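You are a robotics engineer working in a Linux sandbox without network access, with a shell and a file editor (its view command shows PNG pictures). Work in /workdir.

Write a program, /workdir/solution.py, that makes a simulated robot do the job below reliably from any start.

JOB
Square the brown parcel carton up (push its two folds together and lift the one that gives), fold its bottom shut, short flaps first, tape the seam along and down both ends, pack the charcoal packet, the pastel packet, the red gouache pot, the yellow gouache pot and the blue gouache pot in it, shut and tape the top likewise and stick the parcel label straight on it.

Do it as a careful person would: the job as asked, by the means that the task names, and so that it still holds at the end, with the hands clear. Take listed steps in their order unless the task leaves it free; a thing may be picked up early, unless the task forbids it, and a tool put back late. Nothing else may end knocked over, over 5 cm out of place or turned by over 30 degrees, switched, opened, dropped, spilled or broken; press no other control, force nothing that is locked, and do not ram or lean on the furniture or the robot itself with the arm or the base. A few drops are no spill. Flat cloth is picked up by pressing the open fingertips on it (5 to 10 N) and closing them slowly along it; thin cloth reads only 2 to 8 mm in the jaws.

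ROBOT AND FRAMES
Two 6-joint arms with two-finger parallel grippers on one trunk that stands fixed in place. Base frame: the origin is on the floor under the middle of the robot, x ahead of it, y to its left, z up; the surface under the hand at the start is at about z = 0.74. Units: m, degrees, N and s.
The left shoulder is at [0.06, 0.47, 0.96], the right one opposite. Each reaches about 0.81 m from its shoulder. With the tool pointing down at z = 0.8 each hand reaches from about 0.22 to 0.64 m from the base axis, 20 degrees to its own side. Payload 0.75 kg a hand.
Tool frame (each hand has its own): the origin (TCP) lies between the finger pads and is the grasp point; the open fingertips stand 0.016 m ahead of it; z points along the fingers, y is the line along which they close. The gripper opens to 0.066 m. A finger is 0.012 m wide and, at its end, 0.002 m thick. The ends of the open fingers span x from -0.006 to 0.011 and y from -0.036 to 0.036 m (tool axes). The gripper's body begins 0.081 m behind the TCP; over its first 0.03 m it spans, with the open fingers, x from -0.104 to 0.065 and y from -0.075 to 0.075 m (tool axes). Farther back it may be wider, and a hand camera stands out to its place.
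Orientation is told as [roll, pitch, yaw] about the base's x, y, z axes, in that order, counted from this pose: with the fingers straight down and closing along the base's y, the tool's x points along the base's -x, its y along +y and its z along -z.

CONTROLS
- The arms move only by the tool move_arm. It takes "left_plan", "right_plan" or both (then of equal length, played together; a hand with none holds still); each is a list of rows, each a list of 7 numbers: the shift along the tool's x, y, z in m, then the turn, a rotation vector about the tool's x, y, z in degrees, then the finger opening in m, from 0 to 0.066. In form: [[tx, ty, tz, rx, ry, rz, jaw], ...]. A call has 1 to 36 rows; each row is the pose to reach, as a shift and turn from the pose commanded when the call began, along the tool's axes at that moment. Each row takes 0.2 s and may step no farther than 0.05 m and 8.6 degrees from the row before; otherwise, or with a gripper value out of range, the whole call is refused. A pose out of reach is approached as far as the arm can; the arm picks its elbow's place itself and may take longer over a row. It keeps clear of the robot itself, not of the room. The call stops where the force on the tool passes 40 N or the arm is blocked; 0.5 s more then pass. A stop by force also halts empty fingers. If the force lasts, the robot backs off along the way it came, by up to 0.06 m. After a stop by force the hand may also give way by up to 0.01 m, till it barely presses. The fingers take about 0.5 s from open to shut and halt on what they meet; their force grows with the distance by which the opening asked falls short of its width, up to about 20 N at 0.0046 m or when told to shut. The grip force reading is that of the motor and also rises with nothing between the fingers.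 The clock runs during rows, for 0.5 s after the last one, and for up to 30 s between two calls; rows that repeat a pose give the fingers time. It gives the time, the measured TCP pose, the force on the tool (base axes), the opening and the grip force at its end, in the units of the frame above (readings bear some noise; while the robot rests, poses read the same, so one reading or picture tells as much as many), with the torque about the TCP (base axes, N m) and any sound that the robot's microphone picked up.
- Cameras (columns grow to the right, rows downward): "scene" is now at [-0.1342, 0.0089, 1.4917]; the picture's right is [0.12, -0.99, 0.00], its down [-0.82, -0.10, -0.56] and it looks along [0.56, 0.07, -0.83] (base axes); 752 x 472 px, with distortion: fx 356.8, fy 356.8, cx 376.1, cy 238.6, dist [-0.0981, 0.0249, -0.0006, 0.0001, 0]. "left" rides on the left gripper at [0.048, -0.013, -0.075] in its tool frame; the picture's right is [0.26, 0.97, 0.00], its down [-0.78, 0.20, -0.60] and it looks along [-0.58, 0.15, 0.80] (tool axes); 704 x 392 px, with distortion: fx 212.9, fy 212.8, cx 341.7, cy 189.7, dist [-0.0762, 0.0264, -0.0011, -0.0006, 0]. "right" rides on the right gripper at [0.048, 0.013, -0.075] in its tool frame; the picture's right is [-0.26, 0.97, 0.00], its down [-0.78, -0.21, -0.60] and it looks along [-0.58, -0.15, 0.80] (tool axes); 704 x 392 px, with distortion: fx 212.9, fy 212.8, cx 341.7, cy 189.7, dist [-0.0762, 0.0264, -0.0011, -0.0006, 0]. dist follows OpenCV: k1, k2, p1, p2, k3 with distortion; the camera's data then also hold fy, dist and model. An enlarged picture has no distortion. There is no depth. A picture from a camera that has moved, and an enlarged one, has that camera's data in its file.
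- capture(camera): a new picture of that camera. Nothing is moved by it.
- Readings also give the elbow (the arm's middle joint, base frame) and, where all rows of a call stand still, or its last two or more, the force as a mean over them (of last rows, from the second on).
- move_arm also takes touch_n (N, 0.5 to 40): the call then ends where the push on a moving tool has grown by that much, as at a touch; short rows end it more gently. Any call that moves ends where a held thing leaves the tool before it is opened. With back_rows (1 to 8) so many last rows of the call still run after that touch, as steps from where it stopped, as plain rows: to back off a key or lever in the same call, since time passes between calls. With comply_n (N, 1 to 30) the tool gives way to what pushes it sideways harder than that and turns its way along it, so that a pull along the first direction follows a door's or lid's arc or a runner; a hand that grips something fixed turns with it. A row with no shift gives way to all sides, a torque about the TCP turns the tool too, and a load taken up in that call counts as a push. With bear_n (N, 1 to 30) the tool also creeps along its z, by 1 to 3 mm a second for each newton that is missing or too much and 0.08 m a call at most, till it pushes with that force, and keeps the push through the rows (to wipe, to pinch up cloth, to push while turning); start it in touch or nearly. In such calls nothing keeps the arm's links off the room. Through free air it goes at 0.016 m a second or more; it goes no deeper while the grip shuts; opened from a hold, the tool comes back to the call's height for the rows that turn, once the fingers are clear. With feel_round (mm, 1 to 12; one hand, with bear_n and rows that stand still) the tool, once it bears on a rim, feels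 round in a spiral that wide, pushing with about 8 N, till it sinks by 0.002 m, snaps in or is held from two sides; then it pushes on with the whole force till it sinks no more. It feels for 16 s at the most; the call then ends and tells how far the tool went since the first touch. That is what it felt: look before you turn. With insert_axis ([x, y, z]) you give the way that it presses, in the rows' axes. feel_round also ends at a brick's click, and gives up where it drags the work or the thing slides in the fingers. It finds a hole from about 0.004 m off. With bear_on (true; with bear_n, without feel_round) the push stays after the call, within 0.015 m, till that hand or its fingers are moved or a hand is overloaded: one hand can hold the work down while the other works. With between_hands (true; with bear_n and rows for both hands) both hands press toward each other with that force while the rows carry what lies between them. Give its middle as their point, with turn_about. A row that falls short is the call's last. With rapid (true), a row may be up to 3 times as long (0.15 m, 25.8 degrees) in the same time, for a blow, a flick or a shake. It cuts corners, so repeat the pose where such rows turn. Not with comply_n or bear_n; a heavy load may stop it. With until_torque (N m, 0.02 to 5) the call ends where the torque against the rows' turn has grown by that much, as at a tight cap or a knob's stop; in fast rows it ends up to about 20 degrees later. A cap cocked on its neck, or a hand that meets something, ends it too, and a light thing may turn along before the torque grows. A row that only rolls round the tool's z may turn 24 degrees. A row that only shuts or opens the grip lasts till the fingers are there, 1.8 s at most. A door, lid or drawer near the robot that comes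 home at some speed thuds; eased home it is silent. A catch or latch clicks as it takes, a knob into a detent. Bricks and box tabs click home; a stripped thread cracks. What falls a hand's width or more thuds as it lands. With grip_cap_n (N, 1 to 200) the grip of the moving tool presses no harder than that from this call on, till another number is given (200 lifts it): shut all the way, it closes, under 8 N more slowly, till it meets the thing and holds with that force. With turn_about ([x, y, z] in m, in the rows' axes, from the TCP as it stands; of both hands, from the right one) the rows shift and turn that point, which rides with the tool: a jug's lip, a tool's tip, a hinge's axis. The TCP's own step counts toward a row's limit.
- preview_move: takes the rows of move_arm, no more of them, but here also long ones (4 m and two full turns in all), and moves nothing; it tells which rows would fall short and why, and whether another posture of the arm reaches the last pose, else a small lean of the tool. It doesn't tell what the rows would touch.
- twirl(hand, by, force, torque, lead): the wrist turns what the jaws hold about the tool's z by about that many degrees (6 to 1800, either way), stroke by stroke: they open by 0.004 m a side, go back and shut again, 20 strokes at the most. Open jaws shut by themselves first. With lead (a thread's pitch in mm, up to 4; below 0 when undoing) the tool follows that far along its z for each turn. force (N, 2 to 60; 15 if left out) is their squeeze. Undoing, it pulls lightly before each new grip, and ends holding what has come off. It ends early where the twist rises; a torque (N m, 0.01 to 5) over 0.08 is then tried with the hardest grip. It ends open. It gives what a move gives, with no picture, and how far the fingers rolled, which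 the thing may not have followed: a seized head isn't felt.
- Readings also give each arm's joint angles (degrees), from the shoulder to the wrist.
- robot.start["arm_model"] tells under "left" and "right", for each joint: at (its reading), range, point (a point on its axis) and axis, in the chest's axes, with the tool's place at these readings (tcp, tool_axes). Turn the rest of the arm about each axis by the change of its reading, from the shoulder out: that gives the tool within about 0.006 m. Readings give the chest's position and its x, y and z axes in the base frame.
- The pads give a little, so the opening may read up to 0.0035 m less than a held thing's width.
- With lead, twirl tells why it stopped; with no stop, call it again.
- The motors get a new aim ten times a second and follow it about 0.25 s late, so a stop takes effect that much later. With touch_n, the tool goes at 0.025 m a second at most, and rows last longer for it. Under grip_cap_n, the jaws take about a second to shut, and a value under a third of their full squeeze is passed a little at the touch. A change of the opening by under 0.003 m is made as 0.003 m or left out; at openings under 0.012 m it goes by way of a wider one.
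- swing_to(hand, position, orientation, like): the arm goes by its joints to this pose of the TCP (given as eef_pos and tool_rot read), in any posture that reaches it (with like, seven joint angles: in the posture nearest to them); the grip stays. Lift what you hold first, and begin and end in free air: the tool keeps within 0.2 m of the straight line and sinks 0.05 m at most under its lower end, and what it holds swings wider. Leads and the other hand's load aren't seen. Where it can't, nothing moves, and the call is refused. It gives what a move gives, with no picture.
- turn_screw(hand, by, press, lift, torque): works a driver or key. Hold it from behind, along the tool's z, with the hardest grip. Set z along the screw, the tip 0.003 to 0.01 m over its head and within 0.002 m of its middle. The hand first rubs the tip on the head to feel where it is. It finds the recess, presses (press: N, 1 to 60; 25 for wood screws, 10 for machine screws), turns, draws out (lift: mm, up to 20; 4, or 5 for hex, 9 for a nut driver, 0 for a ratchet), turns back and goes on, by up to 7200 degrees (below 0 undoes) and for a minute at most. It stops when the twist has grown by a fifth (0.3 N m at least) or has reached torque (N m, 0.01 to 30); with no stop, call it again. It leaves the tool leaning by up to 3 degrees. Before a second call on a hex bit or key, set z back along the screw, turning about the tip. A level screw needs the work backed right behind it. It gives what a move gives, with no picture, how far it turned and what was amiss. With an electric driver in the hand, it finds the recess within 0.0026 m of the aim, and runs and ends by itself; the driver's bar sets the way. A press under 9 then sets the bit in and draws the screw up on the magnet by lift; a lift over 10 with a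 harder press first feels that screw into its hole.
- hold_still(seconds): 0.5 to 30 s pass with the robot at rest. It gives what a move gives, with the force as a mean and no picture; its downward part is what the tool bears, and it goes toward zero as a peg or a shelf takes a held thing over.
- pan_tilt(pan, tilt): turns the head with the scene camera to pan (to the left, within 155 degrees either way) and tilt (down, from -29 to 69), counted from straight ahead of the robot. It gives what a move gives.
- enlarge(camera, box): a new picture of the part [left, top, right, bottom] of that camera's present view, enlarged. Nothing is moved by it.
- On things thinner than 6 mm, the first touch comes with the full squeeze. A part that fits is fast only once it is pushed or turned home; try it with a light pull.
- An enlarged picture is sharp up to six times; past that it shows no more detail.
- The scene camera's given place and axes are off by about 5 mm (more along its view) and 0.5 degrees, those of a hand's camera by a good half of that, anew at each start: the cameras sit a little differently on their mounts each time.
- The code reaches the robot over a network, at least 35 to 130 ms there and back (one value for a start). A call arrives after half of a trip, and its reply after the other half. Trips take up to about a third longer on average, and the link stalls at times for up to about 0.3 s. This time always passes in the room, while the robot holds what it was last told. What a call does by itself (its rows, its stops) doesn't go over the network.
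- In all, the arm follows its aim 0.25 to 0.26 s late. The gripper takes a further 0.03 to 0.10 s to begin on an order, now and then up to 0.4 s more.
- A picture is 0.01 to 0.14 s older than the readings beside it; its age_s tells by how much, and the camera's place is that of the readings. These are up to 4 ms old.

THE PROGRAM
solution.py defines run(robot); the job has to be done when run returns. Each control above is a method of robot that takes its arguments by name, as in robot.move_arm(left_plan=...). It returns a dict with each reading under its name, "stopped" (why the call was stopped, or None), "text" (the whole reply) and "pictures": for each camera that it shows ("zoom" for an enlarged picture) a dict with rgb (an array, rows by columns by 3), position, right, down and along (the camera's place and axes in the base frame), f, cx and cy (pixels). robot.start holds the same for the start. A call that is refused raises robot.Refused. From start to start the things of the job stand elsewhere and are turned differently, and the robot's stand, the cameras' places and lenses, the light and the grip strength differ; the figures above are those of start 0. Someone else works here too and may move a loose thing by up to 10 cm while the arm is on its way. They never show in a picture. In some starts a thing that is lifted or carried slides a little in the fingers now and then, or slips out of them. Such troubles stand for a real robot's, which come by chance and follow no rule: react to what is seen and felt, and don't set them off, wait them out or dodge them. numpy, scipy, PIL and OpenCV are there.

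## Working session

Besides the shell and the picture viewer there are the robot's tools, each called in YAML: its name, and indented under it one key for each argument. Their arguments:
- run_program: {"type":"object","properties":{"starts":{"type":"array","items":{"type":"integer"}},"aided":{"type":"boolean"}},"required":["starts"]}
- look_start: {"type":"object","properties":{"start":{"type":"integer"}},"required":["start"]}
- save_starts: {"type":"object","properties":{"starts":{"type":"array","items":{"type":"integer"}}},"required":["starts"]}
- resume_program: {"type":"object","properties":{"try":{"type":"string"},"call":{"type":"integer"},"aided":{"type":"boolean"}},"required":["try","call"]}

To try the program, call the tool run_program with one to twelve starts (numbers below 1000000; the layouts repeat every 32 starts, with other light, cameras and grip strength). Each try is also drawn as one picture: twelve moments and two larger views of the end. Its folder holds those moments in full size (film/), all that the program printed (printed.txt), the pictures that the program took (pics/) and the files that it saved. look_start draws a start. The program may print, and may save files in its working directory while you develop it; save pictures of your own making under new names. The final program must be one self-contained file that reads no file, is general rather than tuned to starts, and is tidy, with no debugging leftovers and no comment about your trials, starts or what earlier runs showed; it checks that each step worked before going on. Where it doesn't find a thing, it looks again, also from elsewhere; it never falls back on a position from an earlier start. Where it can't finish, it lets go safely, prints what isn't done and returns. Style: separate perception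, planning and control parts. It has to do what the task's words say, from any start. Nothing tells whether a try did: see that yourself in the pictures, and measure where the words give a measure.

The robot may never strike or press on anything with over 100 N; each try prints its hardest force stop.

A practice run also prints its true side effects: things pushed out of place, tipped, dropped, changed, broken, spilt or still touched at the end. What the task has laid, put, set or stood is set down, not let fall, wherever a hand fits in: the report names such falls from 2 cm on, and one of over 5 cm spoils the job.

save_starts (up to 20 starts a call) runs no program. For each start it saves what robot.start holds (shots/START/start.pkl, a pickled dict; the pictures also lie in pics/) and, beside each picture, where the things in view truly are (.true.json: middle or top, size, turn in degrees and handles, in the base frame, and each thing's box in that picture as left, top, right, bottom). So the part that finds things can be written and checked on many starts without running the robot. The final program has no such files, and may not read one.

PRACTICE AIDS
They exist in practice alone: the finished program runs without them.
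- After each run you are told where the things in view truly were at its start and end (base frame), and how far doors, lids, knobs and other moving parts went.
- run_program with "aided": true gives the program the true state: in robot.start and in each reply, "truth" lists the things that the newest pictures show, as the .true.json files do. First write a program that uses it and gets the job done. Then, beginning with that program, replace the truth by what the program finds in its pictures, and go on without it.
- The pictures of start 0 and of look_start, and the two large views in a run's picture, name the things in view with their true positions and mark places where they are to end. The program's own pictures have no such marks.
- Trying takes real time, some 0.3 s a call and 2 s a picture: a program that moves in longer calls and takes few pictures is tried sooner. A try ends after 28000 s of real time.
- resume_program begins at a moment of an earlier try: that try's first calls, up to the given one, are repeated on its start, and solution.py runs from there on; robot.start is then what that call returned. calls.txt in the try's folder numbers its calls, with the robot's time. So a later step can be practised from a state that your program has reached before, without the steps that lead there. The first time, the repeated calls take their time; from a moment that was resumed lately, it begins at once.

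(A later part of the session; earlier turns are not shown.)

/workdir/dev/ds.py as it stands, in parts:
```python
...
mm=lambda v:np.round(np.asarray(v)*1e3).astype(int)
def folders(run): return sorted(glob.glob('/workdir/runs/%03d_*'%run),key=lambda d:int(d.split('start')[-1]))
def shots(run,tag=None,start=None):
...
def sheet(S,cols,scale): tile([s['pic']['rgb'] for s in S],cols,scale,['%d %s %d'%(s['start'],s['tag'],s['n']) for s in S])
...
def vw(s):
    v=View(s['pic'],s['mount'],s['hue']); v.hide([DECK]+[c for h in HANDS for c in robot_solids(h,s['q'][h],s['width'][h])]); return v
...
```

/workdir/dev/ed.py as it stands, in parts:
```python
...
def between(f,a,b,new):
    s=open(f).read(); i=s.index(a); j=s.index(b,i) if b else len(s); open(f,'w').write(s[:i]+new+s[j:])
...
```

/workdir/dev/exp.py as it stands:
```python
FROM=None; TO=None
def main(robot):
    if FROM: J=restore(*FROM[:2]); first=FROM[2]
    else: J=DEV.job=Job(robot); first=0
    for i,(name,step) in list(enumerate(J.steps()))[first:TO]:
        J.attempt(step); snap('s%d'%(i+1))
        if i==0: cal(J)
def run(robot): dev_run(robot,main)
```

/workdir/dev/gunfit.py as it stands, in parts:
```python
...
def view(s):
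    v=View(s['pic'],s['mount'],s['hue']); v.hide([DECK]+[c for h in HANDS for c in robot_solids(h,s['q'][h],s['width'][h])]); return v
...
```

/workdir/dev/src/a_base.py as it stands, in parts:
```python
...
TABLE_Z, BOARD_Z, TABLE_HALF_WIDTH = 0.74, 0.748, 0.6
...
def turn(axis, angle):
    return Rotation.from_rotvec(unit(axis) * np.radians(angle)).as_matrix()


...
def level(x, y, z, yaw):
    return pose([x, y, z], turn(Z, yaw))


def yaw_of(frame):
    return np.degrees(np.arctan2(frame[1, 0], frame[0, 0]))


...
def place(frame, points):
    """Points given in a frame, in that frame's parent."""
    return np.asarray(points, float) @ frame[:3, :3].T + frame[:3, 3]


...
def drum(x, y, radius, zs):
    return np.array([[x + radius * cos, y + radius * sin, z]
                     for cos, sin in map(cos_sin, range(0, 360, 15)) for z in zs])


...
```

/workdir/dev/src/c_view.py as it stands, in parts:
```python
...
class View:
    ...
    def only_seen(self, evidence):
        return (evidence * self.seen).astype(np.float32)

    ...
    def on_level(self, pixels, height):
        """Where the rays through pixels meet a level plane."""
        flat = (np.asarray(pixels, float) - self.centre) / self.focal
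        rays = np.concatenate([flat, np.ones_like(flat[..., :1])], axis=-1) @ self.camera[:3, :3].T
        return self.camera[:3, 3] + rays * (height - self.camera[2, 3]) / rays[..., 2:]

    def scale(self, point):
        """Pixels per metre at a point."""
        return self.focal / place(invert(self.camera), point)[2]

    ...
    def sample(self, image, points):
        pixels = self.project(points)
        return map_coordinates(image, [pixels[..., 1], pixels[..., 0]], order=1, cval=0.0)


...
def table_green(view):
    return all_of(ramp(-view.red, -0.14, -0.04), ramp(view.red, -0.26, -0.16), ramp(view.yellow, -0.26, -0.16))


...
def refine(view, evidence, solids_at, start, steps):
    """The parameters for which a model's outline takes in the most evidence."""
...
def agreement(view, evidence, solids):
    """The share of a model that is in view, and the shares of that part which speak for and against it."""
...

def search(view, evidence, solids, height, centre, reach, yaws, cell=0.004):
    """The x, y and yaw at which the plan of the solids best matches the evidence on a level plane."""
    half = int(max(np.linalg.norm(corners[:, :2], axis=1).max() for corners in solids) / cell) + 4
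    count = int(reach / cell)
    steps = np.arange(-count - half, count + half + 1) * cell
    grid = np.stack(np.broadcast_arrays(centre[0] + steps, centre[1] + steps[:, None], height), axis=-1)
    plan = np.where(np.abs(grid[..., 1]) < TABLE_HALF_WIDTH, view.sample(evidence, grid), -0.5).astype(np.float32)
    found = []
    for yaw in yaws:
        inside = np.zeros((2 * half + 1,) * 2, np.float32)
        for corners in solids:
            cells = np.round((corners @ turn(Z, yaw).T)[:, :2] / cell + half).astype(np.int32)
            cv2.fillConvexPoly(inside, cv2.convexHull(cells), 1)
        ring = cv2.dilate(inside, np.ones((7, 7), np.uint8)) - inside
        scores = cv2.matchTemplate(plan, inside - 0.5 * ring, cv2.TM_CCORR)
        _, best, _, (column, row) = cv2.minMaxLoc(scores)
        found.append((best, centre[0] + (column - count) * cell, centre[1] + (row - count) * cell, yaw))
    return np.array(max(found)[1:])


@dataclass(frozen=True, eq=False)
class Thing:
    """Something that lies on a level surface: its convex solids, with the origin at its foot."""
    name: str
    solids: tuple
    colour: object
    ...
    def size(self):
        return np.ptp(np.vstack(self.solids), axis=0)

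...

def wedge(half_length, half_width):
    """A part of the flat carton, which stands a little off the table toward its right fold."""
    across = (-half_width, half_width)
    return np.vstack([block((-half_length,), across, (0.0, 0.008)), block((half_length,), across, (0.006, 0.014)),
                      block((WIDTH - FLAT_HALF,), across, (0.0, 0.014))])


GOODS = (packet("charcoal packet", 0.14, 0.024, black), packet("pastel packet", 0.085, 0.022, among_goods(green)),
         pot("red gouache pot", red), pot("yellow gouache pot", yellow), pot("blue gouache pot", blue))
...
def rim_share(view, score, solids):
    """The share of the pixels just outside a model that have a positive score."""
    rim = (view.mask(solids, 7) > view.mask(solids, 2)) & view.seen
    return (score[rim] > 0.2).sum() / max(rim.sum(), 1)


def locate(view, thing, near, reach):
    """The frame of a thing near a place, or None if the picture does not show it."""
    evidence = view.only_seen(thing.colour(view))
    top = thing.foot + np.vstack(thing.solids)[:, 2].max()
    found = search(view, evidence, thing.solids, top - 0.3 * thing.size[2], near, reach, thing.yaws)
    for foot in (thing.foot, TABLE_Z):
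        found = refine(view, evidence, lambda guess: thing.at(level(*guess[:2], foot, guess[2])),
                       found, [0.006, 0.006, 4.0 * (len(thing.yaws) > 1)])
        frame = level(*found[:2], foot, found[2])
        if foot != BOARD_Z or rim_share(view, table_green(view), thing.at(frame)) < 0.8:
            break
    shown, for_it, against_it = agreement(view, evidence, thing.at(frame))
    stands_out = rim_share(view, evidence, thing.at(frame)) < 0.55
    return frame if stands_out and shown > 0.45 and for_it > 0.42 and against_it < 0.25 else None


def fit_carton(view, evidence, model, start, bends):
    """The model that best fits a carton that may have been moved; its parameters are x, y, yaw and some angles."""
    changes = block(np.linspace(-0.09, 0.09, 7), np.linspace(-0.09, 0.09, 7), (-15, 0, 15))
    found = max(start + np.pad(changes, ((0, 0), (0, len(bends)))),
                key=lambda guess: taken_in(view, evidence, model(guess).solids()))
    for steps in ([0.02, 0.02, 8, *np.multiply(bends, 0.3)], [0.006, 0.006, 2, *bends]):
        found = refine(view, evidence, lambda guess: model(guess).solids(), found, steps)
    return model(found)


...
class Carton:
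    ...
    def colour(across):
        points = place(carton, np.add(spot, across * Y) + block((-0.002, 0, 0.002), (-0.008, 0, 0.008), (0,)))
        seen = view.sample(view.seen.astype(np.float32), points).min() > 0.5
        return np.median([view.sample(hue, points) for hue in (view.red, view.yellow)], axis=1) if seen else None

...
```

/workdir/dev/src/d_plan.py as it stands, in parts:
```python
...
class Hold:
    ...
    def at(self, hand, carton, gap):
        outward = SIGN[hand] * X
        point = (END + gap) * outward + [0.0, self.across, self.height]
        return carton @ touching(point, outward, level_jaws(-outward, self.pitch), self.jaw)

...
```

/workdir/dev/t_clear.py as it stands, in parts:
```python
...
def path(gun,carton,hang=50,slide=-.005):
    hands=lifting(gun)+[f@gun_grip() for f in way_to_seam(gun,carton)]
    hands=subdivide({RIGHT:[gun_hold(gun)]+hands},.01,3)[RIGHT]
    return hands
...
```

```bash
cd /workdir && cat dev/src/a_base.py dev/src/b_control.py && cat dev/ds.py && cat dev/t_lab.py
```

```text
"""Squares a flat carton up, tapes its bottom, packs it, tapes its top and labels it.

Parts: measures, geometry, control (Arms), perception (Eyes), planning (hand poses) and the job.
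Lengths are in metres and angles in degrees. Poses are 4 x 4 matrices in the base frame.
"""
import itertools
from collections import Counter
from contextlib import suppress
from dataclasses import dataclass, field, replace
from functools import partial

import cv2
import numpy as np
from scipy.ndimage import map_coordinates
from scipy.optimize import least_squares, minimize
from scipy.spatial.transform import Rotation

# ======================================================================================
# Measures
# ======================================================================================

TABLE_Z, BOARD_Z, TABLE_HALF_WIDTH = 0.74, 0.748, 0.6
LEFT, RIGHT = "left", "right"
HANDS = (LEFT, RIGHT)
JAW_OPEN = 0.066
FULL_GRIP, SWINGING_GRIP, GENTLE_GRIP = 200, 12.5, 8
FINGERTIP = np.array([0.003, 0.0, 0.015])  # midway between the ends of the fingers, in the tool frame

# Carton frame: origin amid the walls, x along the seam, z toward the flaps being worked on.
LENGTH, WIDTH, WALL, FLAP, CARD = 0.24, 0.17, 0.10, 0.085, 0.004
END = LENGTH / 2 + CARD                 # outer face of an end wall
SIDE = WIDTH / 2 + CARD                 # outer face of a long wall
LID = 0.053                             # outer face of the shut long flaps
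SHORT_HINGE, LONG_HINGE = 0.047, 0.051  # heights of the flaps' creases
FLAT_HALF = (LENGTH + WIDTH) / 2        # from the middle of the flat carton to a fold

# Gun frame, as it lies: x from the handle to the roller, z up.
GUN_Z = 0.029
GUN_ROLLER = np.array([0.1415, -0.0505, 0.0])
ROLLER = GUN_ROLLER + [0.0, 0.0, GUN_Z]
GUN_ROLL = np.array([0.036, 0.0085, 0.0])
GUN_HOLD = np.array([-0.050, -0.0155, -0.006])
GUN_MASS, GUN_WEIGHT_AT = 0.58, np.array([0.02, 0.0, GUN_Z])
GUN_HANG, GUN_SLIDE = 50, -0.005  # how it swings down and slides in a light grip, till its handle rests on the hand
ROLLER_RADIUS, ROLL_RADIUS, HANDLE_WIDTH = 0.012, 0.054, 0.022

# Label frame: origin in its middle, x from the end that is pinched to the free one.
LABEL_LENGTH, LABEL_WIDTH, LABEL_Z = 0.114, 0.076, 0.075
FEEDER_MIDDLE, FEEDER_HALF = np.array([0.026, 0.0]), np.array([0.06, 0.059])
LABEL_FREE = 0.101                # what stands out of the jaws
LABEL_BEND, LABEL_DROOP = 45, 11  # the slope of its held end, and by how much the rest hangs down from that


class Trouble(Exception):
    """A step cannot be carried out."""


class Slipped(Trouble):
    """What a hand held has left its jaws."""


# ======================================================================================
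# Geometry
# ======================================================================================

X, Y, Z = np.eye(3)
DOWN = np.diag([-1.0, 1.0, -1.0])


def unit(vector):
    vector = np.asarray(vector, float)
    return vector / np.linalg.norm(vector)


def cos_sin(angle):
    return np.cos(np.radians(angle)), np.sin(np.radians(angle))


def turn(axis, angle):
    return Rotation.from_rotvec(unit(axis) * np.radians(angle)).as_matrix()


def rolled(rotation, angle):
    return rotation @ turn(Z, angle)


def turn_vector(rotation):
    return np.degrees(Rotation.from_matrix(rotation).as_rotvec())


def wrap(angle, period=360):
    return (angle + period / 2) % period - period / 2


def pose(position, rotation=np.eye(3)):
    matrix = np.eye(4)
    matrix[:3, :3], matrix[:3, 3] = rotation, position
    return matrix


def level(x, y, z, yaw):
    return pose([x, y, z], turn(Z, yaw))


def yaw_of(frame):
    return np.degrees(np.arctan2(frame[1, 0], frame[0, 0]))


def invert(frame):
    return pose(-frame[:3, :3].T @ frame[:3, 3], frame[:3, :3].T)


def place(frame, points):
    """Points given in a frame, in that frame's parent."""
    return np.asarray(points, float) @ frame[:3, :3].T + frame[:3, 3]


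def shifted(frame, offset):
    return pose(frame[:3, 3] + offset, frame[:3, :3])


def raised(frame, height):
    return shifted(frame, height * Z)


def backed(tool, distance):
    return shifted(tool, -distance * tool[:3, 2])


def blend(first, second, share):
    change = Rotation.from_matrix(first[:3, :3].T @ second[:3, :3]).as_rotvec()
    return pose(first[:3, 3] * (1 - share) + second[:3, 3] * share,
                first[:3, :3] @ Rotation.from_rotvec(share * change).as_matrix())


def apart(first, second):
    """Distance and angle between two poses."""
    change = invert(first) @ second
    return np.linalg.norm(change[:3, 3]), np.linalg.norm(turn_vector(change[:3, :3]))


def close(first, second, distance, angle):
    return bool(np.all(np.less(apart(first, second), (distance, angle))))


def block(xs, ys, zs):
    return np.array(list(itertools.product(xs, ys, zs)), float)


def drum(x, y, radius, zs):
    return np.array([[x + radius * cos, y + radius * sin, z]
                     for cos, sin in map(cos_sin, range(0, 360, 15)) for z in zs])


def tool_axes(pointing, closing):
    z = unit(pointing)
    y = unit(closing - z * (closing @ z))
    return np.column_stack([np.cross(y, z), y, z])


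# ======================================================================================
# Control: arm model
# ======================================================================================

SHOULDER = {LEFT: np.array([0.06, 0.47, 0.96]), RIGHT: np.array([0.06, -0.47, 0.96])}
MIRROR = {LEFT: -1, RIGHT: 1}
UPPER_ARM, FOREARM, HAND = np.array([0.06, 0.0, 0.3]), 0.3, 0.2
EASY_STRETCH = 0.574
JOINT_LOW = np.array([-174, -103, 3, -174, -104, -174])
JOINT_HIGH = np.array([174, 69, 177, 174, 125, 174])
FLANGE = np.column_stack([-Z, Y, X])
PARK_JOINTS = np.array([0.0, -22.0, 112.0, 0.0, 90.0, 0.0])


def chain(hand, joints):
    """The tool pose, and a point on and the direction of each joint's axis."""
    side, shoulder = MIRROR[hand], SHOULDER[hand]
    waist = turn(Z, side * joints[0])
    upper = waist @ turn(Y, joints[1])
    elbow = shoulder + upper @ UPPER_ARM
    fore = upper @ turn(Y, joints[2] - 90)
    wrist = elbow + FOREARM * fore[:, 0]
    twisted = fore @ turn(X, side * joints[3])
    bent = twisted @ turn(Y, joints[4])
    flange = bent @ turn(X, side * joints[5])
    points = np.array([shoulder, shoulder, elbow, elbow, wrist, wrist])
    axes = np.array([side * Z, waist[:, 1], waist[:, 1], side * fore[:, 0], twisted[:, 1], side * bent[:, 0]])
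    return pose(wrist + HAND * flange[:, 0], flange @ FLANGE), points, axes


def tool_at(hand, joints):
    return chain(hand, joints)[0]


def corrected(hand, tool, joints, offset):
    """The true pose of a tool whose joint readings are off by the given angles."""
    return tool_at(hand, joints + offset) @ invert(tool_at(hand, joints)) @ tool


def stretch(hand, tool):
    """The distance from the shoulder to the wrist."""
    return np.linalg.norm(backed(tool, HAND)[:3, 3] - SHOULDER[hand])


def postures(hand, tool):
    """The elbow-up joint angles within range that reach a tool pose."""
    side = MIRROR[hand]
    wrist = tool[:3, 3] - HAND * tool[:3, 2] - SHOULDER[hand]
    out, span, upper = np.hypot(*wrist[:2]), np.linalg.norm(wrist), np.linalg.norm(UPPER_ARM)
    cosine = (upper ** 2 + span ** 2 - FOREARM ** 2) / (2 * upper * span)
    if abs(cosine) > 1:
        return []
    waist = np.degrees(np.arctan2(wrist[1], wrist[0]))
    rise = np.arctan2(wrist[2], out) + np.arccos(cosine)
    shoulder = np.degrees(np.arctan2(UPPER_ARM[2], UPPER_ARM[0]) - rise)
    droop = -np.degrees(np.arctan2(wrist[2] - upper * np.sin(rise), out - upper * np.cos(rise)))
    local = (turn(Z, waist) @ turn(Y, droop)).T @ tool[:3, :3] @ FLANGE.T
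    roll = np.degrees(np.arctan2(local[1, 0], -local[2, 0]))
    bend = np.degrees(np.arccos(np.clip(local[0, 0], -1, 1)))
    rest = (turn(X, roll) @ turn(Y, bend)).T @ local
    twist = np.degrees(np.arctan2(rest[2, 1], rest[1, 1]))
    arm = [side * waist, shoulder, droop - shoulder + 90]
    found = [np.array(arm + [side * wrap(roll + flip), sign * bend, side * wrap(twist + flip)])
             for flip, sign in ((0, 1), (180, -1))]
    return [joints for joints in found if (joints >= JOINT_LOW).all() and (joints <= JOINT_HIGH).all()]


def nearest_posture(hand, tool, like):
    return min(postures(hand, tool), key=lambda joints: np.abs(joints - like).sum(), default=None)


def subdivide(paths, step, angle):
    """Waypoint lists of equal length, cut into equally many small steps."""
    fine = {hand: [] for hand in paths}
    for index in range(1, len(next(iter(paths.values())))):
        gaps = np.array([apart(path[index - 1], path[index]) for path in paths.values()])
        count = max(1, int(np.ceil((gaps / [step, angle]).max() - 1e-6)))
        for hand, path in paths.items():
            fine[hand] += [blend(path[index - 1], path[index], (i + 1) / count) for i in range(count)]
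    return fine


def worst_jump(hand, joints, path):
    """The largest joint step while following a path from a posture."""
    worst = 0.0
    for tool in subdivide({hand: [path[0]] + list(path)}, 0.02, 5)[hand]:
        following = nearest_posture(hand, tool, joints)
        if following is None:
            return np.inf
        worst, joints = max(worst, np.abs(following - joints).max()), following
    return worst


def posture_for(hand, path, like):
    """Joint angles at the start of a path from which all of it can be followed, or None."""
    rated = [(max(worst_jump(hand, joints, path), 15) + 0.01 * np.abs(joints - like).sum(), joints)
             for joints in postures(hand, path[0])]
    return min((item for item in rated if item[0] < 50), key=lambda item: item[0], default=(0, None))[1]


def joint_steps(first, stations, angle=7):
    """Postures a few degrees apart on straight lines through the stations."""
    steps = []
    for begin, goal in zip([first] + list(stations), stations):
        count = max(1, int(np.ceil(np.abs(goal - begin).max() / angle)))
        steps += list(np.linspace(begin, goal, count + 1)[1:])
    return steps


def parked(joints):
    """The parked arm with about the same wrist angles."""
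    return np.r_[PARK_JOINTS[:3], joints[3], np.copysign(np.clip(abs(joints[4]), 20, 90), joints[4]), joints[5]]


def stays_high(hand, first, second):
    """Whether the fingertips stay about as high on the way as at its lower end, or above all things."""
    tips = np.array([tool_at(hand, joints)[:3, 3] for joints in np.linspace(first, second, 13)])
    floor = np.where(np.abs(tips[:, 1]) > 0.3, 0.93, 1.05)
    return bool((tips[:, 2] > np.minimum(floor, min(tips[0, 2], tips[-1, 2]) - 0.01)).all())


def way_between(hand, first, second):
    """Stations from one posture to another. The wrist bends through straight only in the parked arm."""
    if first[4] * second[4] > 0:
        direct = stays_high(hand, first, second) and np.abs(second - first)[3:].max() < 100
        return [second] if direct else [parked(first), parked(second), second]
    before = np.r_[PARK_JOINTS[:3], (first[3] + second[3]) / 2, np.copysign(20, first[4]), (first[5] + second[5]) / 2]
    return [parked(first), before, before * [1, 1, 1, 1, -1, 1], parked(second), second]


def sag_and_friction(hand, joints, load):
    """By how much each soft joint sinks under gravity, and trails behind when it turns."""
    tool, points, axes = chain(hand, joints)
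    shoulder, elbow, wrist = points[::2]

    def lever(point):
        return -np.cross(axes, point - points)[:, 2]

    torque = (0.8 * lever((shoulder + elbow) / 2) * [1, 1, 0, 0, 0, 0]
              + 0.7 * lever((elbow + wrist) / 2) * [1, 1, 1, 0, 0, 0]
              + lever(0.55 * wrist + 0.45 * tool[:3, 3]) + load[0] * lever(place(tool, load[1])))
    sag = torque * [0, -1.56, -0.57, -4.76, -2.75, 0] + [0, -0.13, -0.15, 0, 0, 0]
    return sag, np.abs(torque) * [0, 0.46, 0.61, 0, 0, 0] + [0.17, 0.64, 0.18, 0.17, 0.25, 0.17]


# ======================================================================================
# Control: moving the arms
# ======================================================================================

NO_LOAD = (0.0, np.zeros(3))
MAX_ROWS, ROW_STEP, ROW_ANGLE = 36, 0.048, 8.3


@dataclass
class Aim:
    """Where a hand is meant to be, and the command that brings its soft joints there."""
    wanted: np.ndarray
    joints: np.ndarray
    command: np.ndarray
    drag: np.ndarray = field(default_factory=lambda: np.zeros(6))


class Arms:
    """Moves the hands along wanted poses, making up for the joints' sag and friction."""

    def __init__(self, robot):
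        self.robot = robot
        self.reading = robot.start
        self.sounds = []
        self.busy = set()
        self.adrift = set()  # hands whose commanded pose is known only roughly
        self.load = {hand: NO_LOAD for hand in HANDS}
        self.offset = {hand: np.zeros(6) for hand in HANDS}
        self.trim = {hand: np.zeros(6) for hand in HANDS}
        self.jaw = {hand: min(self.width(hand), JAW_OPEN) for hand in HANDS}
        self.aim = {hand: self._aim_here(hand) for hand in HANDS}

    def call(self, name, **arguments):
        try:
            reply = getattr(self.robot, name)(**arguments)
        except self.robot.Refused as refusal:
            raise Trouble(f"{name} was refused: {refusal}") from refusal
        if "left_eef_pos" in reply:
            self.reading = reply
        self.sounds += [sound.strip() for sound in str(reply.get("heard") or "").split(",") if sound]
        return reply

    def told(self, hand):
        """The tool pose and the joint angles as the motors read them."""
        rotation = Rotation.from_euler("xyz", self.reading[hand + "_tool_rot"], degrees=True)
        return (pose(self.reading[hand + "_eef_pos"], rotation.as_matrix() @ DOWN),
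                np.delete(self.reading[hand + "_joint angles"], 2))

    def measured(self, hand):
        return corrected(hand, *self.told(hand), self.offset[hand])

    def joints(self, hand):
        return self.told(hand)[1] + self.offset[hand]

    def width(self, hand):
        return self.reading[hand + "_grip_width"]

    def force(self, hand):
        """The force on the tool; the joints' friction shows in it too."""
        return np.array(self.reading[hand + "_wrist_force"])

    def wanted(self, hand):
        return self.aim[hand].wanted

    def lag(self, hand):
        """How far the hand is held off its wanted place; it grows with the force of a contact."""
        return self.measured(hand)[:3, 3] - self.wanted(hand)[:3, 3]

    def set_offset(self, hand, offset):
        """Takes on new errors of the joint readings; the hand stays where it is."""
        aim = self.aim[hand]
        aim.joints = aim.joints + offset - self.offset[hand]
        aim.wanted, self.offset[hand] = tool_at(hand, aim.joints), offset

    def free_hands(self):
        """The hands that hold nothing and are up in the air."""
        return [hand for hand in HANDS if hand not in self.busy and self.wanted(hand)[2, 3] > TABLE_Z + 0.07]

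    def _aim_here(self, hand):
        here = self.measured(hand)
        joints = nearest_posture(hand, here, self.joints(hand))
        return Aim(here, self.joints(hand) if joints is None else joints, self.told(hand)[0])

    def _aim_next(self, hand, last, joints, wanted):
        drag = np.clip(last.drag + (joints - last.joints) / 0.12, -1, 1)
        sag, friction = sag_and_friction(hand, joints, self.load[hand])
        command = tool_at(hand, joints - self.offset[hand] + sag + friction * drag + self.trim[hand])
        return Aim(wanted, joints, command, drag)

    def _aims_along(self, hand, path):
        aims = [self.aim[hand]]
        for wanted in path:
            joints = nearest_posture(hand, wanted, aims[-1].joints)
            if joints is None or np.abs(joints - aims[-1].joints).max() > 100:
                raise Trouble(f"the {hand} hand cannot reach {wanted[:3, 3].round(2)}")
            aims.append(self._aim_next(hand, aims[-1], joints, wanted))
        return aims

    def _send(self, aims, options):
        """Plays lists of aims, the first of each being the present one. False after a stop."""
        commands = subdivide({hand: [aim.command for aim in aims[hand]] for hand in aims}, ROW_STEP, ROW_ANGLE)
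        origins = {hand: aims[hand][0].command for hand in aims}
        count = len(next(iter(commands.values())))
        for part in np.array_split(np.arange(count), -(-count // MAX_ROWS)):
            plans = {}
            for hand in aims:
                plans[hand + "_plan"] = self._rows(hand, [invert(origins[hand]) @ commands[hand][index] for index in part])
                origins[hand] = commands[hand][part[-1]]
            idle = {hand: self.told(hand)[0] for hand in HANDS if hand not in aims}
            reply = self.call("move_arm", **plans, **options)
            if reply["stopped"] or any("out of reach" in key for key in reply):
                self.adrift.update(aims)
                self.aim.update({hand: self._aim_here(hand) for hand in aims})
                if reply["stopped"]:
                    self._restore(idle)
                if "left the tool" in (reply["stopped"] or ""):
                    raise Slipped("something has slipped out of the jaws")
                return False
        self.aim.update({hand: aims[hand][-1] for hand in aims})
        return True

    def _restore(self, idle):
        """A stop also turns the command of a resting hand into its measured pose; this gives the old one again."""
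        for hand, tool in idle.items():
            self.adrift.add(hand)
            steps = subdivide({hand: [np.eye(4), invert(tool) @ self.aim[hand].command]}, ROW_STEP, ROW_ANGLE)[hand]
            self.call("move_arm", **{hand + "_plan": self._rows(hand, steps)})

    def _rows(self, hand, changes):
        return [[*change[:3, 3].tolist(), *turn_vector(change[:3, :3]).tolist(), float(self.jaw[hand])]
                for change in changes]

    def move(self, paths, step=0.025, angle=5.5, jaws=None, hold=0, **options):
        """Moves hands together through their waypoints. False if a force stopped them."""
        paths = {hand: [path] if isinstance(path, np.ndarray) else list(path) for hand, path in paths.items()}
        count = max(map(len, paths.values()), default=1)
        for hand, opening in (jaws or {}).items():
            self.jaw[hand] = opening
            paths.setdefault(hand, [self.wanted(hand)] * count)
        fine = subdivide({hand: [self.wanted(hand)] + path for hand, path in paths.items()}, step, angle)
        return self._send({hand: self._aims_along(hand, path + path[-1:] * hold) for hand, path in fine.items()},
                          options)

    def follow(self, paths, tries=3, despite_slip=False, **options):
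        """As move, but after a stop it goes on from the nearest part of the paths."""
        paths = {hand: [path] if isinstance(path, np.ndarray) else list(path) for hand, path in paths.items()}
        paths = subdivide({hand: [self.wanted(hand)] + path for hand, path in paths.items()},
                          options.get("step", 0.025), options.get("angle", 5.5))
        for _ in range(tries):
            try:
                if self.move(paths, **options):
                    return
            except Slipped:
                if not despite_slip:
                    raise
            gaps = sum(np.array([apart(self.measured(hand), tool) for tool in path]) @ [1, 0.003]
                       for hand, path in paths.items())
            paths = {hand: path[int(np.argmin(gaps)):] for hand, path in paths.items()}
        raise Trouble("something is in the way of the hands")

    def grip(self, jaws, force=None):
        options = {} if force is None else {"grip_cap_n": force}
        self.move({}, jaws=jaws, hold=3 if force is None else 7, **options)

    def wait(self, seconds):
        self.call("hold_still", seconds=seconds)

    def synchronise(self, hand):
        """Gives an absolute command near where the hand is, for the relative moves to count from."""
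        joints = self.aim[hand].joints
        aim = self._aim_next(hand, self.aim[hand], joints, tool_at(hand, joints))
        angles = Rotation.from_matrix(aim.command[:3, :3] @ DOWN).as_euler("xyz", degrees=True)
        self.call("swing_to", hand=hand, position=aim.command[:3, 3].tolist(), orientation=angles.tolist(),
                  like=np.insert(joints, 2, 0).tolist())
        self.aim[hand] = aim
        self.adrift.discard(hand)

    def anchor(self, hand):
        """Synchronises a hand that is in free air, if there is cause for it and its posture allows."""
        if hand in self.adrift or np.linalg.norm(self.lag(hand)) > 0.009:
            with suppress(Trouble):
                self.synchronise(hand)

    def glide(self, hand, stations):
        """Goes by the joints through the given postures, in free air."""
        self.trim[hand] = np.zeros(6)
        for _ in range(3):
            aims = [self.aim[hand]]
            for joints in joint_steps(aims[0].joints, stations):
                aims.append(self._aim_next(hand, aims[-1], joints, tool_at(hand, joints)))
            if self._send({hand: aims}, {}):
                return self.anchor(hand)
            steps = np.array([aim.joints for aim in aims])
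            stations = steps[np.abs(steps - self.aim[hand].joints).sum(axis=1).argmin():]
        raise Trouble(f"the {hand} arm is blocked")

    def park(self, hand):
        """Takes a hand that is clear of things out of the camera's view."""
        joints = self.aim[hand].joints
        if not self.parked(hand):
            self.glide(hand, [parked(joints)])

    def parked(self, *hands):
        return any(np.abs(self.aim[hand].joints[:3] - PARK_JOINTS[:3]).max() < 5 for hand in hands)

    def travel(self, hand, path):
        """Goes to the start of a path in a posture that suits all of it."""
        now = self.aim[hand].joints
        joints = posture_for(hand, path, now)
        if joints is None:
            raise Trouble(f"the {hand} hand has no posture for {path[0][:3, 3].round(2)}")
        self.glide(hand, way_between(hand, now, joints))

    def take_up_lag(self, *hands):
        """From the next move on, makes up for what the hands now lag by in free air."""
        for hand in hands:
            joints = nearest_posture(hand, self.measured(hand), self.aim[hand].joints)
            if joints is not None:
                self.trim[hand] = np.clip(self.trim[hand] + self.aim[hand].joints - joints, -3, 3)

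    def feel_down(self, hand, depth=0.012):
        """Lowers a hand by small steps until it rests on something. False if it meets nothing."""
        for _ in range(int(depth / 0.002) + 1):
            before = self.measured(hand)[2, 3]
            if not self.move({hand: raised(self.wanted(hand), -0.002)}, hold=1):
                return False
            if before - self.measured(hand)[2, 3] < 0.0005 and self.lag(hand)[2] > 0.002:
                return True
        return False
import sys,glob,pickle,cv2,numpy as np,os
sys.dont_write_bytecode=True
for f in sorted(glob.glob('/workdir/dev/src/*.py')): exec(compile(open(f).read(),f,'exec'))
np.set_printoptions(precision=3,suppress=True,linewidth=200)
mm=lambda v:np.round(np.asarray(v)*1e3).astype(int)
def folders(run): return sorted(glob.glob('/workdir/runs/%03d_*'%run),key=lambda d:int(d.split('start')[-1]))
def shots(run,tag=None,start=None):
    out=[]
    for d in folders(run):
        st=int(d.split('start')[-1])
        if start is not None and st not in np.atleast_1d(start) or not os.path.exists(d+'/shots.pkl'): continue
        for s in pickle.load(open(d+'/shots.pkl','rb')):
            if tag is None or s['tag'].startswith(tag):
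                s['pic']['rgb']=cv2.imdecode(s['pic']['rgb'],1); s['start']=st; s['run']=run; out.append(s)
    return out
def tile(ims,cols,scale=1,labels=None,out='/workdir/dev/a.png'):
    h,w=ims[0].shape[:2]; w,h=int(w*scale),int(h*scale); I=[]
    for i,im in enumerate(ims):
        im=cv2.resize(np.ascontiguousarray(im[:,:,::-1] if im.ndim==3 else np.dstack([im]*3)),(w,h),interpolation=cv2.INTER_AREA)
        if labels: cv2.putText(im,str(labels[i]),(3,14),0,.5,(0,0,0),3); cv2.putText(im,str(labels[i]),(3,14),0,.5,(0,255,255),1)
        I.append(im)
    I+=[np.zeros_like(I[0])]*(-len(I)%cols); cv2.imwrite(out,np.vstack([np.hstack(I[i:i+cols]) for i in range(0,len(I),cols)]))
def sheet(S,cols,scale): tile([s['pic']['rgb'] for s in S],cols,scale,['%d %s %d'%(s['start'],s['tag'],s['n']) for s in S])
def proj(c,P):
    P=np.atleast_2d(P)-c['position']; z=P@c['along']; x=P@c['right']/z; y=P@c['down']/z
    k1,k2,p1,p2,k3=c.get('dist',[0]*5); r=x*x+y*y; g=1+k1*r+k2*r*r
    return np.column_stack([c['f']*(x*g+2*p1*x*y+p2*(r+2*x*x))+c['cx'],c.get('fy',c['f'])*(y*g+p1*(r+2*y*y)+2*p2*x*y)+c['cy']])
def onz(c,uv,z):
    uv=np.atleast_2d(np.asarray(uv,float)); K=np.array([[c['f'],0,c['cx']],[0,c.get('fy',c['f']),c['cy']],[0,0,1]])
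    n=cv2.undistortPointsIter(uv.reshape(-1,1,2),K,np.asarray(c.get('dist',np.zeros(5)),float),None,None,(3,40,1e-8)).reshape(-1,2)
    d=n[:,:1]*c['right']+n[:,1:]*c['down']+c['along']; return c['position']+d*((z-c['position'][2])/d[:,2:])
def cuboid(t):
    s=np.array(t['size'])/2; return place(level(*t['centre'],t['yaw']),np.array(list(itertools.product(*[(-x,x) for x in s]))))
def nudged(c,v):
    R=Rotation.from_rotvec(v[3:]).as_matrix(); return {**c,'position':c['position']+v[:3],**{k:R@c[k] for k in('right','down','along')}}
def truecam(S):
    """camera correction from truth boxes"""
    obs=[]
    for s in S:
        H,W=s['pic']['rgb'].shape[:2]
        for n,t in s['now'].items():
            if 'box' in t and n in('charcoal packet','pastel packet','parcel label','parcel goods board','label feeder') and min(t['box'][:2])>2 and t['box'][2]<W-3 and t['box'][3]<H-3: obs.append((s['pic'],cuboid(t),np.array(t['box']),n))
    def res(v):
        o=[]
        for c,P,b,n in obs: p=proj(nudged(c,v),P); o.append(np.r_[p.min(0),p.max(0)]-b)
        return np.r_[np.ravel(o),v[:3]/.01,v[3:]/.02]
    r=least_squares(res,np.zeros(6),loss='cauchy',x_scale=.005); return r.x,r.fun[:-6].reshape(-1,4),[o[3] for o in obs]
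def hue(st,run):
    v=View(shots(run,'flat',st)[0]['pic']); P=np.array([[x,y,.74] for x in np.arange(.55,.66,.02) for y in np.arange(-.05,.25,.02)])
    return np.median(v.sample(v.red,P)),np.median(v.sample(v.yellow,P))
g8=lambda e:np.clip(128+127*e,0,255).astype(np.uint8)
def draw(im,v,solids,c=(0,255,255)):
    for s in solids: cv2.polylines(im,[cv2.convexHull(v.project(s).round().astype(np.int32))],True,c,1)
    return im
def vw(s):
    v=View(s['pic'],s['mount'],s['hue']); v.hide([DECK]+[c for h in HANDS for c in robot_solids(h,s['q'][h],s['width'][h])]); return v
def grey8(e): return np.clip(128+127*e,0,255).astype(np.uint8)
from ds import *
def wr(t): w=backed(t,HAND)[:3,3]-SHOULDER[RIGHT]; return mm([np.hypot(*w[:2]),w[2]])
print('stop',wr(tool_at(RIGHT,np.array([-46.3,16.6,157.6,82.3,58.4,-45.5]))))
for x,y,yaw in ((381,-469,-97),(384,-462,-90),(382,-424,-89),(379,-482,-71),(418,-401,-92),(380,-400,-97),(380,-440,-97)):
    L=level(x/1e3,y/1e3,.815,yaw+90); print(x,y,yaw,*[wr(t) for t in to_label(L)],[np.round(p) for p in postures(RIGHT,to_label(L)[2])])
```

```bash
cd /workdir && cat dev/ed.py && cat > dev/t_peaks.py <<'E'
from ds import *
S=[s for s in shots(69,'spot',40) if 325<=s['n']<=345]+[s for s in shots(69,'spot',39) if 375<=s['n']<=400]
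print([(s['start'],s['tag'],s['n']) for s in S]); print(S[0].keys())
sheet(S[:12],4,.5)
for s in S[-3:]: print(s['n'],{k:(v.get('centre'),v.get('size'),v.get('yaw')) for k,v in s['now'].items() if 'pot' in k})
E
cd dev && python3 t_peaks.py; grep -n "def spot" -B3 -A8 devtools.py 2>/dev/null | head -40; ls
```

```text
D='/workdir/dev/src/'; A,B,C,P,J=[D+n for n in('a_base.py','b_control.py','c_view.py','d_plan.py','e_job.py')]
def sub(f,a,b,n=1):
    s=open(f).read(); assert s.count(a)>=1,(f,a); open(f,'w').write(s.replace(a,b) if n==0 else s.replace(a,b,n))
def between(f,a,b,new):
    s=open(f).read(); i=s.index(a); j=s.index(b,i) if b else len(s); open(f,'w').write(s[:i]+new+s[j:])
def add(f,new): open(f,'a').write(new)
[(40, 'spot', 326), (40, 'spot', 327), (40, 'spot', 328), (40, 'spot', 329), (40, 'spot', 330), (40, 'spot', 331), (40, 'spot', 334), (40, 'spot', 339), (40, 'spot', 343), (40, 'spot', 344), (40, 'spot', 345), (39, 'spot', 375), (39, 'spot', 383), (39, 'spot', 384), (39, 'spot', 385), (39, 'spot', 388), (39, 'spot', 393), (39, 'spot', 397), (39, 'spot', 398), (39, 'spot', 399)]
dict_keys(['tag', 'n', 'pic', 'truth', 'now', 'tool', 'width', 'mount', 'hue', 'q', 'start', 'run'])
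397 {'red gouache pot': ([0.411, 0.046, 0.77], [0.042, 0.042, 0.052], 95.0), 'yellow gouache pot': ([0.492, 0.363, 0.769], [0.042, 0.042, 0.052], -127.0), 'blue gouache pot': ([0.475, 0.423, 0.774], [0.042, 0.042, 0.052], 101.0)}
398 {'red gouache pot': ([0.411, 0.046, 0.77], [0.042, 0.042, 0.052], 95.0), 'yellow gouache pot': ([0.492, 0.363, 0.769], [0.042, 0.042, 0.052], -127.0), 'blue gouache pot': ([0.475, 0.423, 0.774], [0.042, 0.042, 0.052], 101.0)}
399 {'red gouache pot': ([0.411, 0.046, 0.77], [0.042, 0.042, 0.052], 95.0), 'yellow gouache pot': ([0.492, 0.363, 0.769], [0.042, 0.042, 0.052], -127.0), 'blue gouache pot': ([0.475, 0.423, 0.774], [0.042, 0.042, 0.052], 101.0)}
__pycache__
a.png
armfit.py
b.png
build.py
c.png
chain.sh
deck.png
design.py
drift.py
dry.py
dry_patch.py
ds.py
ed.py
exp.py
exp_chain.py
exp_flip.py
fit1.py
fit2.py
gunfit.py
last.sh
lay.py
lg.py
lh.py
lib0.py
lib1.py
m0.png
m12.png
m4.png
m8.png
mont.py
ortho.py
out.sh
overlay.py
rep.py
s1.py
src
t1.py
t2.py
t3.py
t4.py
t5.py
t_aside.py
t_astr.py
t_card.py
t_clear.py
t_clear2.py
t_feed.py
t_g.py
t_gun.py
t_hang.py
t_lab.py
t_leaf.py
t_moved.py
t_peaks.py
t_room.py
t_things.py
t_wall.py
tile.py
tips.py
tips2.py
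truecarton.py
```

View /workdir/dev/a.png

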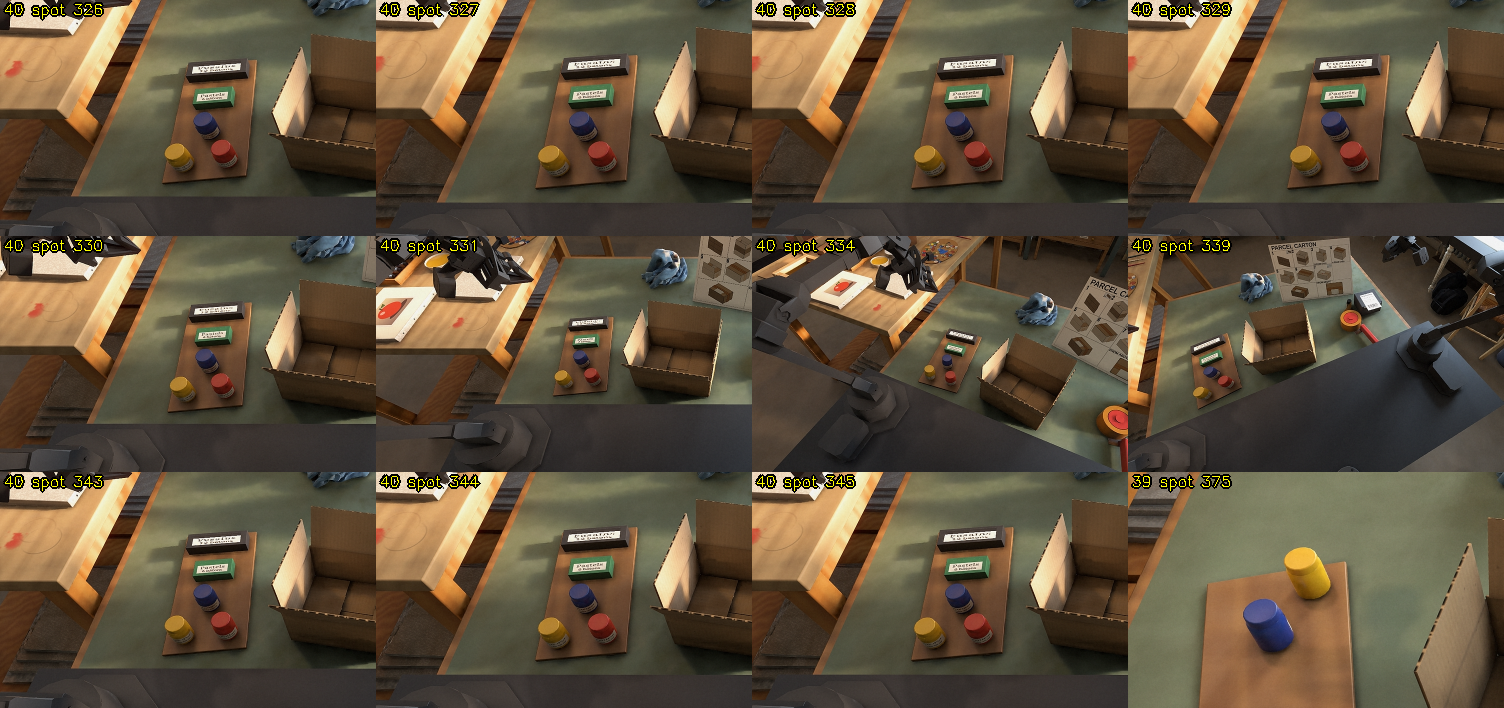

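```bash
cd /workdir && cat dev/t_things.py; cat dev/build.py; cat dev/chain.sh
```

```text
exec(open('/workdir/dev/ds.py').read())
ims=[]
for st in [0,1,2,5,6,7,9,10,12,13]:
    S={s['tag']:s for s in shots(42,None,st)}; T=S['gun']['truth']; th=hue(st,42); R=[]
    for tag,things,near,reach in(('flat',[FLAT_CARTON],[.37,.03],.15),('goods',GOODS,[.4,.42],.22),('gun',[GUN,LABEL],[.38,-.36],.2)):
        v=View(S[tag]['pic'],table_hue=th); v.hide([DECK])
        for t in things:
            F=locate(v,t,near,reach); n={'tape gun':'red tape gun','label':'parcel label','carton':'carton back wall'}.get(t.name,t.name)
            if F is None: print(st,'none',t.name); continue
            if n in T:
                c=np.array(T[n]['centre'][:2]); y=T[n].get('yaw',0)
                if t is FLAT_CARTON: y=T['carton inside']['yaw']; c=c-.0845*np.array(cos_sin(y))
                R.append((t,F,c,y,v,agreement(v,v.only_seen(t.colour(v)),t.at(F))))
    def res(x):
        o=[]
        for t,F,c,y,v,a in R:
            P=F[:3,3]+t.size[2]*.6*Z; v.camera=v.told; px=v.project(P); v.camera=v.told@Calibration._unpack(np.r_[x,np.zeros(12)])[0]; o+=list((v.on_level(px,P[2])[:2]-c)*1e3)
        return np.r_[o,x]
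    r=least_squares(res,np.zeros(6)); e=r.fun[:-6].reshape(-1,2)
    print('%2d'%st,' | '.join('%s %+.0f %+.0f %+.0f %d/%d'%(t.name[:3],*d,wrap(yaw_of(F)-y,90)*(len(t.yaws)>1),a[1]*100,a[2]*100) for (t,F,c,y,v,a),d in zip(R,e)))
"""build.py [dev] -> /workdir/solution.py ; without 'dev' the development lines are left out"""
import sys,glob,re
src=''.join(open(f).read() for f in sorted(glob.glob('/workdir/dev/src/*.py')))
if len(sys.argv)>1:
    src+='\n\n'+open('/workdir/dev/overlay.py').read()+'\n'+open('/workdir/dev/exp.py').read()
else:
    dev=re.compile(r'^\s*((show|angles|pic|inhand|keep|snap)\(|print\((?!f?")|if waypoint\[1\] < 0.02: rep =)')
    src=''.join(l for l in src.splitlines(True) if not dev.match(l))
open('/workdir/solution.py','w').write(src.rstrip()+'\n')
#!/bin/bash
# chain.sh FROM TO : builds the dev program that runs steps FROM..TO
cd /workdir; (echo "FROM=${1:-None}; TO=${2:-None}"; cat dev/exp_chain.py) > dev/exp.py; python3 dev/build.py dev
```

```bash
cd /workdir/dev && cat > /tmp/e1.py <<'E'
import sys; sys.path.insert(0,'/workdir/dev'); from ed import *
between(C,'def search(view','@dataclass(frozen=True, eq=False)','''def search(view, evidence, solids, height, centre, reach, yaws, cell=0.004):
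    """The x, y and yaw of the few places where the plan of the solids best matches the evidence on a level plane."""
    half = int(max(np.linalg.norm(corners[:, :2], axis=1).max() for corners in solids) / cell) + 4
    count = int(reach / cell)
    steps = np.arange(-count - half, count + half + 1) * cell
    grid = np.stack(np.broadcast_arrays(centre[0] + steps, centre[1] + steps[:, None], height), axis=-1)
    plan = np.where(np.abs(grid[..., 1]) < TABLE_HALF_WIDTH, view.sample(evidence, grid), -0.5).astype(np.float32)
    scores = []
    for yaw in yaws:
        inside = np.zeros((2 * half + 1,) * 2, np.float32)
        for corners in solids:
            cells = np.round((corners @ turn(Z, yaw).T)[:, :2] / cell + half).astype(np.int32)
            cv2.fillConvexPoly(inside, cv2.convexHull(cells), 1)
        ring = cv2.dilate(inside, np.ones((7, 7), np.uint8)) - inside
        scores.append(cv2.matchTemplate(plan, inside - 0.5 * ring, cv2.TM_CCORR))
    best, turned, found = np.max(scores, axis=0), np.argmax(scores, axis=0), []
    enough = 0.4 * best.max()
    while len(found) < 4 and best.max() > max(enough, 0):
        column, row = cv2.minMaxLoc(best)[3]
        found.append([centre[0] + (column - count) * cell, centre[1] + (row - count) * cell, yaws[turned[row, column]]])
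        cv2.circle(best, (column, row), half + 4, 0, -1)
    return found


''')
between(C,'def locate(view','def fit_carton','''def sighting(view, evidence, thing, start):
    """How well a thing fits about a given x, y and yaw, and its frame; the mark is 0 if it is not there."""
    found = start
    for foot in (thing.foot, TABLE_Z):
        found = refine(view, evidence, lambda guess: thing.at(level(*guess[:2], foot, guess[2])),
                       found, [0.006, 0.006, 4.0 * (len(thing.yaws) > 1)])
        frame = level(*found[:2], foot, found[2])
        if foot != BOARD_Z or rim_share(view, table_green(view), thing.at(frame)) < 0.8:
            break
    shown, for_it, against_it = agreement(view, evidence, thing.at(frame))
    rim = rim_share(view, evidence, thing.at(frame))
    return (1 + for_it - against_it - rim) * (rim < 0.55 and shown > 0.45 and for_it > 0.42 and against_it < 0.25), frame


def locate(view, thing, near, reach):
    """The mark and the frame of the best sighting of a thing near a place."""
    evidence = view.only_seen(thing.colour(view))
    height = thing.foot + np.vstack(thing.solids)[:, 2].max() - 0.3 * thing.size[2]
    starts = search(view, evidence, thing.solids, height, near, reach, thing.yaws)
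    return max((sighting(view, evidence, thing, start) for start in starts), key=lambda item: item[0], default=(0, None))


''')
sub(C,'''def wedge(half_length''','''def tipped(standing_pot):
    """The same pot, lying on its side."""
    solid = drum(0, 0, 0.0205, (-0.026, 0.026)) @ turn(Y, 90).T + 0.021 * Z
    return replace(standing_pot, solids=(solid,), yaws=range(-90, 90, 10))


def wedge(half_length''')
E
python3 /tmp/e1.py; cat > t_peaks.py <<'E'
from ds import *
import multiprocessing as mp
def job(a):
    run,st=a; out=[]
    S=shots(run,'spot',st); last=None
    for s in S:
        v=vw(s); c=v.on_level(v.centre,.748)
        if c[1]<.2 or c[0]>.6: continue
        wide=v.scale(c)<950
        key=(wide,tuple(tuple(s['now'].get(g.name,{}).get('centre',())) for g in GOODS))
        if key==last: continue
        last=key
        for g in GOODS:
            t=s['now'].get(g.name)
            if t is None: continue
            tc=np.array(t['centre'])
            if tc[1]<.2: continue
            m,F=locate(v,g,[.41,.41],.2)
            r=[run,st,s['n'],g.name[:4],wide,round(m,2),None if F is None else int(1e3*np.linalg.norm(F[:2,3]-tc[:2])),round(tc[2],3)]
            if len(g.yaws)==1:
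                m2,F2=locate(v,tipped(g),tc,.05); r+=[round(m2,2),None if F2 is None else (int(1e3*np.linalg.norm(F2[:2,3]-tc[:2])),int(yaw_of(F2)),t['yaw'])]
            out.append(r)
    return out
A=[(r,int(d.split('start')[-1])) for r in (67,68,69) for d in folders(r)]
with mp.Pool(8) as p: R=sum(p.map(job,A),[])
pickle.dump(R,open('/tmp/R.pkl','wb'))
print(len(R),'bad:'); B=[r for r in R if r[5]==0 or r[6]>14]
for r in B[:50]: print(r)
print(len(B))
P=[r for r in R if len(r)>8 and r[5]>0]
for nm,Q in(('stand',[r for r in P if r[7]>.772]),('lying',[r for r in P if r[7]<=.772])):
    if Q: print(nm,len(Q),np.percentile([r[5]-r[8] for r in Q],[0,2,10,50,90,100]))
print([r for r in P if r[7]<=.772][:8])
E
nproc; time python3 t_peaks.py
```

```text
2
7 bad:
[69, 39, 388, 'yell', np.True_, np.float64(0.0), 13, np.float64(0.769), np.float64(1.4), (7, -9, -127.0)]
[69, 40, 334, 'char', np.True_, np.float64(0.0), 11, np.float64(0.76)]
[69, 40, 334, 'past', np.True_, np.float64(0.0), 5, np.float64(0.759)]
3
stand 4 [0.    0.004 0.021 0.72  1.51  1.57 ]
[]
real	0m27.136s
user	0m31.495s
sys	0m3.499s
```

```bash
cd /workdir/dev && grep -n "keep(" overlay.py | head; python3 - <<'E'
from ds import *
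for r in (67,68,69):
    for d in folders(r)[:3]:
        st=int(d.split('start')[-1]); S=shots(r,'spot',st); print(r,st,len(S),[ (s['n'],*mm(vw(s).on_level(vw(s).centre,.748))[:2].tolist()) for s in S[:24:3]])
E
```

```text
20:def keep(tag,pic,arms,**extra):
59:        if 'zoom' in r.get('pictures',{}): keep(sys._getframe(3).f_code.co_name,r['pictures']['zoom'],s.arms,mount=s.calibration.mount,hue=s.table_hue,q={h:s.arms.joints(h) for h in HANDS})
92:    keep('farwall',J.arms.call('capture',camera='right')['pictures']['right'],J.arms); J.arms.follow({RIGHT:raised(T,.04)}); J.park([RIGHT])
67 0 38 [(43, 357, 1), (56, 357, 1), (97, 357, 1), (170, 357, 0), (360, 357, 1), (363, 357, 1), (380, 357, 1), (385, 357, 0)]
67 1 48 [(43, 364, -2), (56, 364, -2), (158, 364, -2), (197, 364, -2), (356, 364, -2), (361, 364, -2), (375, 364, -2), (391, 364, -2)]
67 2 35 [(43, 375, 1), (56, 375, 1), (130, 374, 1), (308, 374, 1), (311, 374, 1), (331, 374, 1), (336, 374, 1), (353, 374, 1)]
68 1 37 [(43, 365, -2), (56, 365, -2), (130, 365, -2), (313, 365, -2), (316, 365, -2), (332, 365, -2), (337, 365, -2), (351, 365, -2)]
68 15 35 [(43, 375, -2), (56, 375, -2), (131, 376, -3), (313, 376, -2), (316, 376, -2), (333, 376, -2), (338, 376, -3), (353, 376, -2)]
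68 32 40 [(43, 363, 0), (56, 363, 0), (93, 364, 0), (167, 364, 0), (350, 364, 0), (353, 364, 0), (370, 364, 0), (375, 364, 0)]
69 33 41 [(43, 365, 5), (54, 365, 5), (65, 365, 5), (314, 366, 5), (317, 366, 5), (333, 366, 5), (336, 366, 5), (351, 366, 5)]
69 34 36 [(43, 365, 5), (54, 365, 5), (65, 365, 5), (312, 365, 5), (315, 365, 5), (333, 365, 5), (336, 365, 5), (356, 365, 5)]
69 36 40 [(43, 374, 2), (54, 374, 2), (65, 374, 2), (389, 372, 2), (392, 372, 2), (411, 372, 2), (414, 372, 2), (432, 372, 2)]
```

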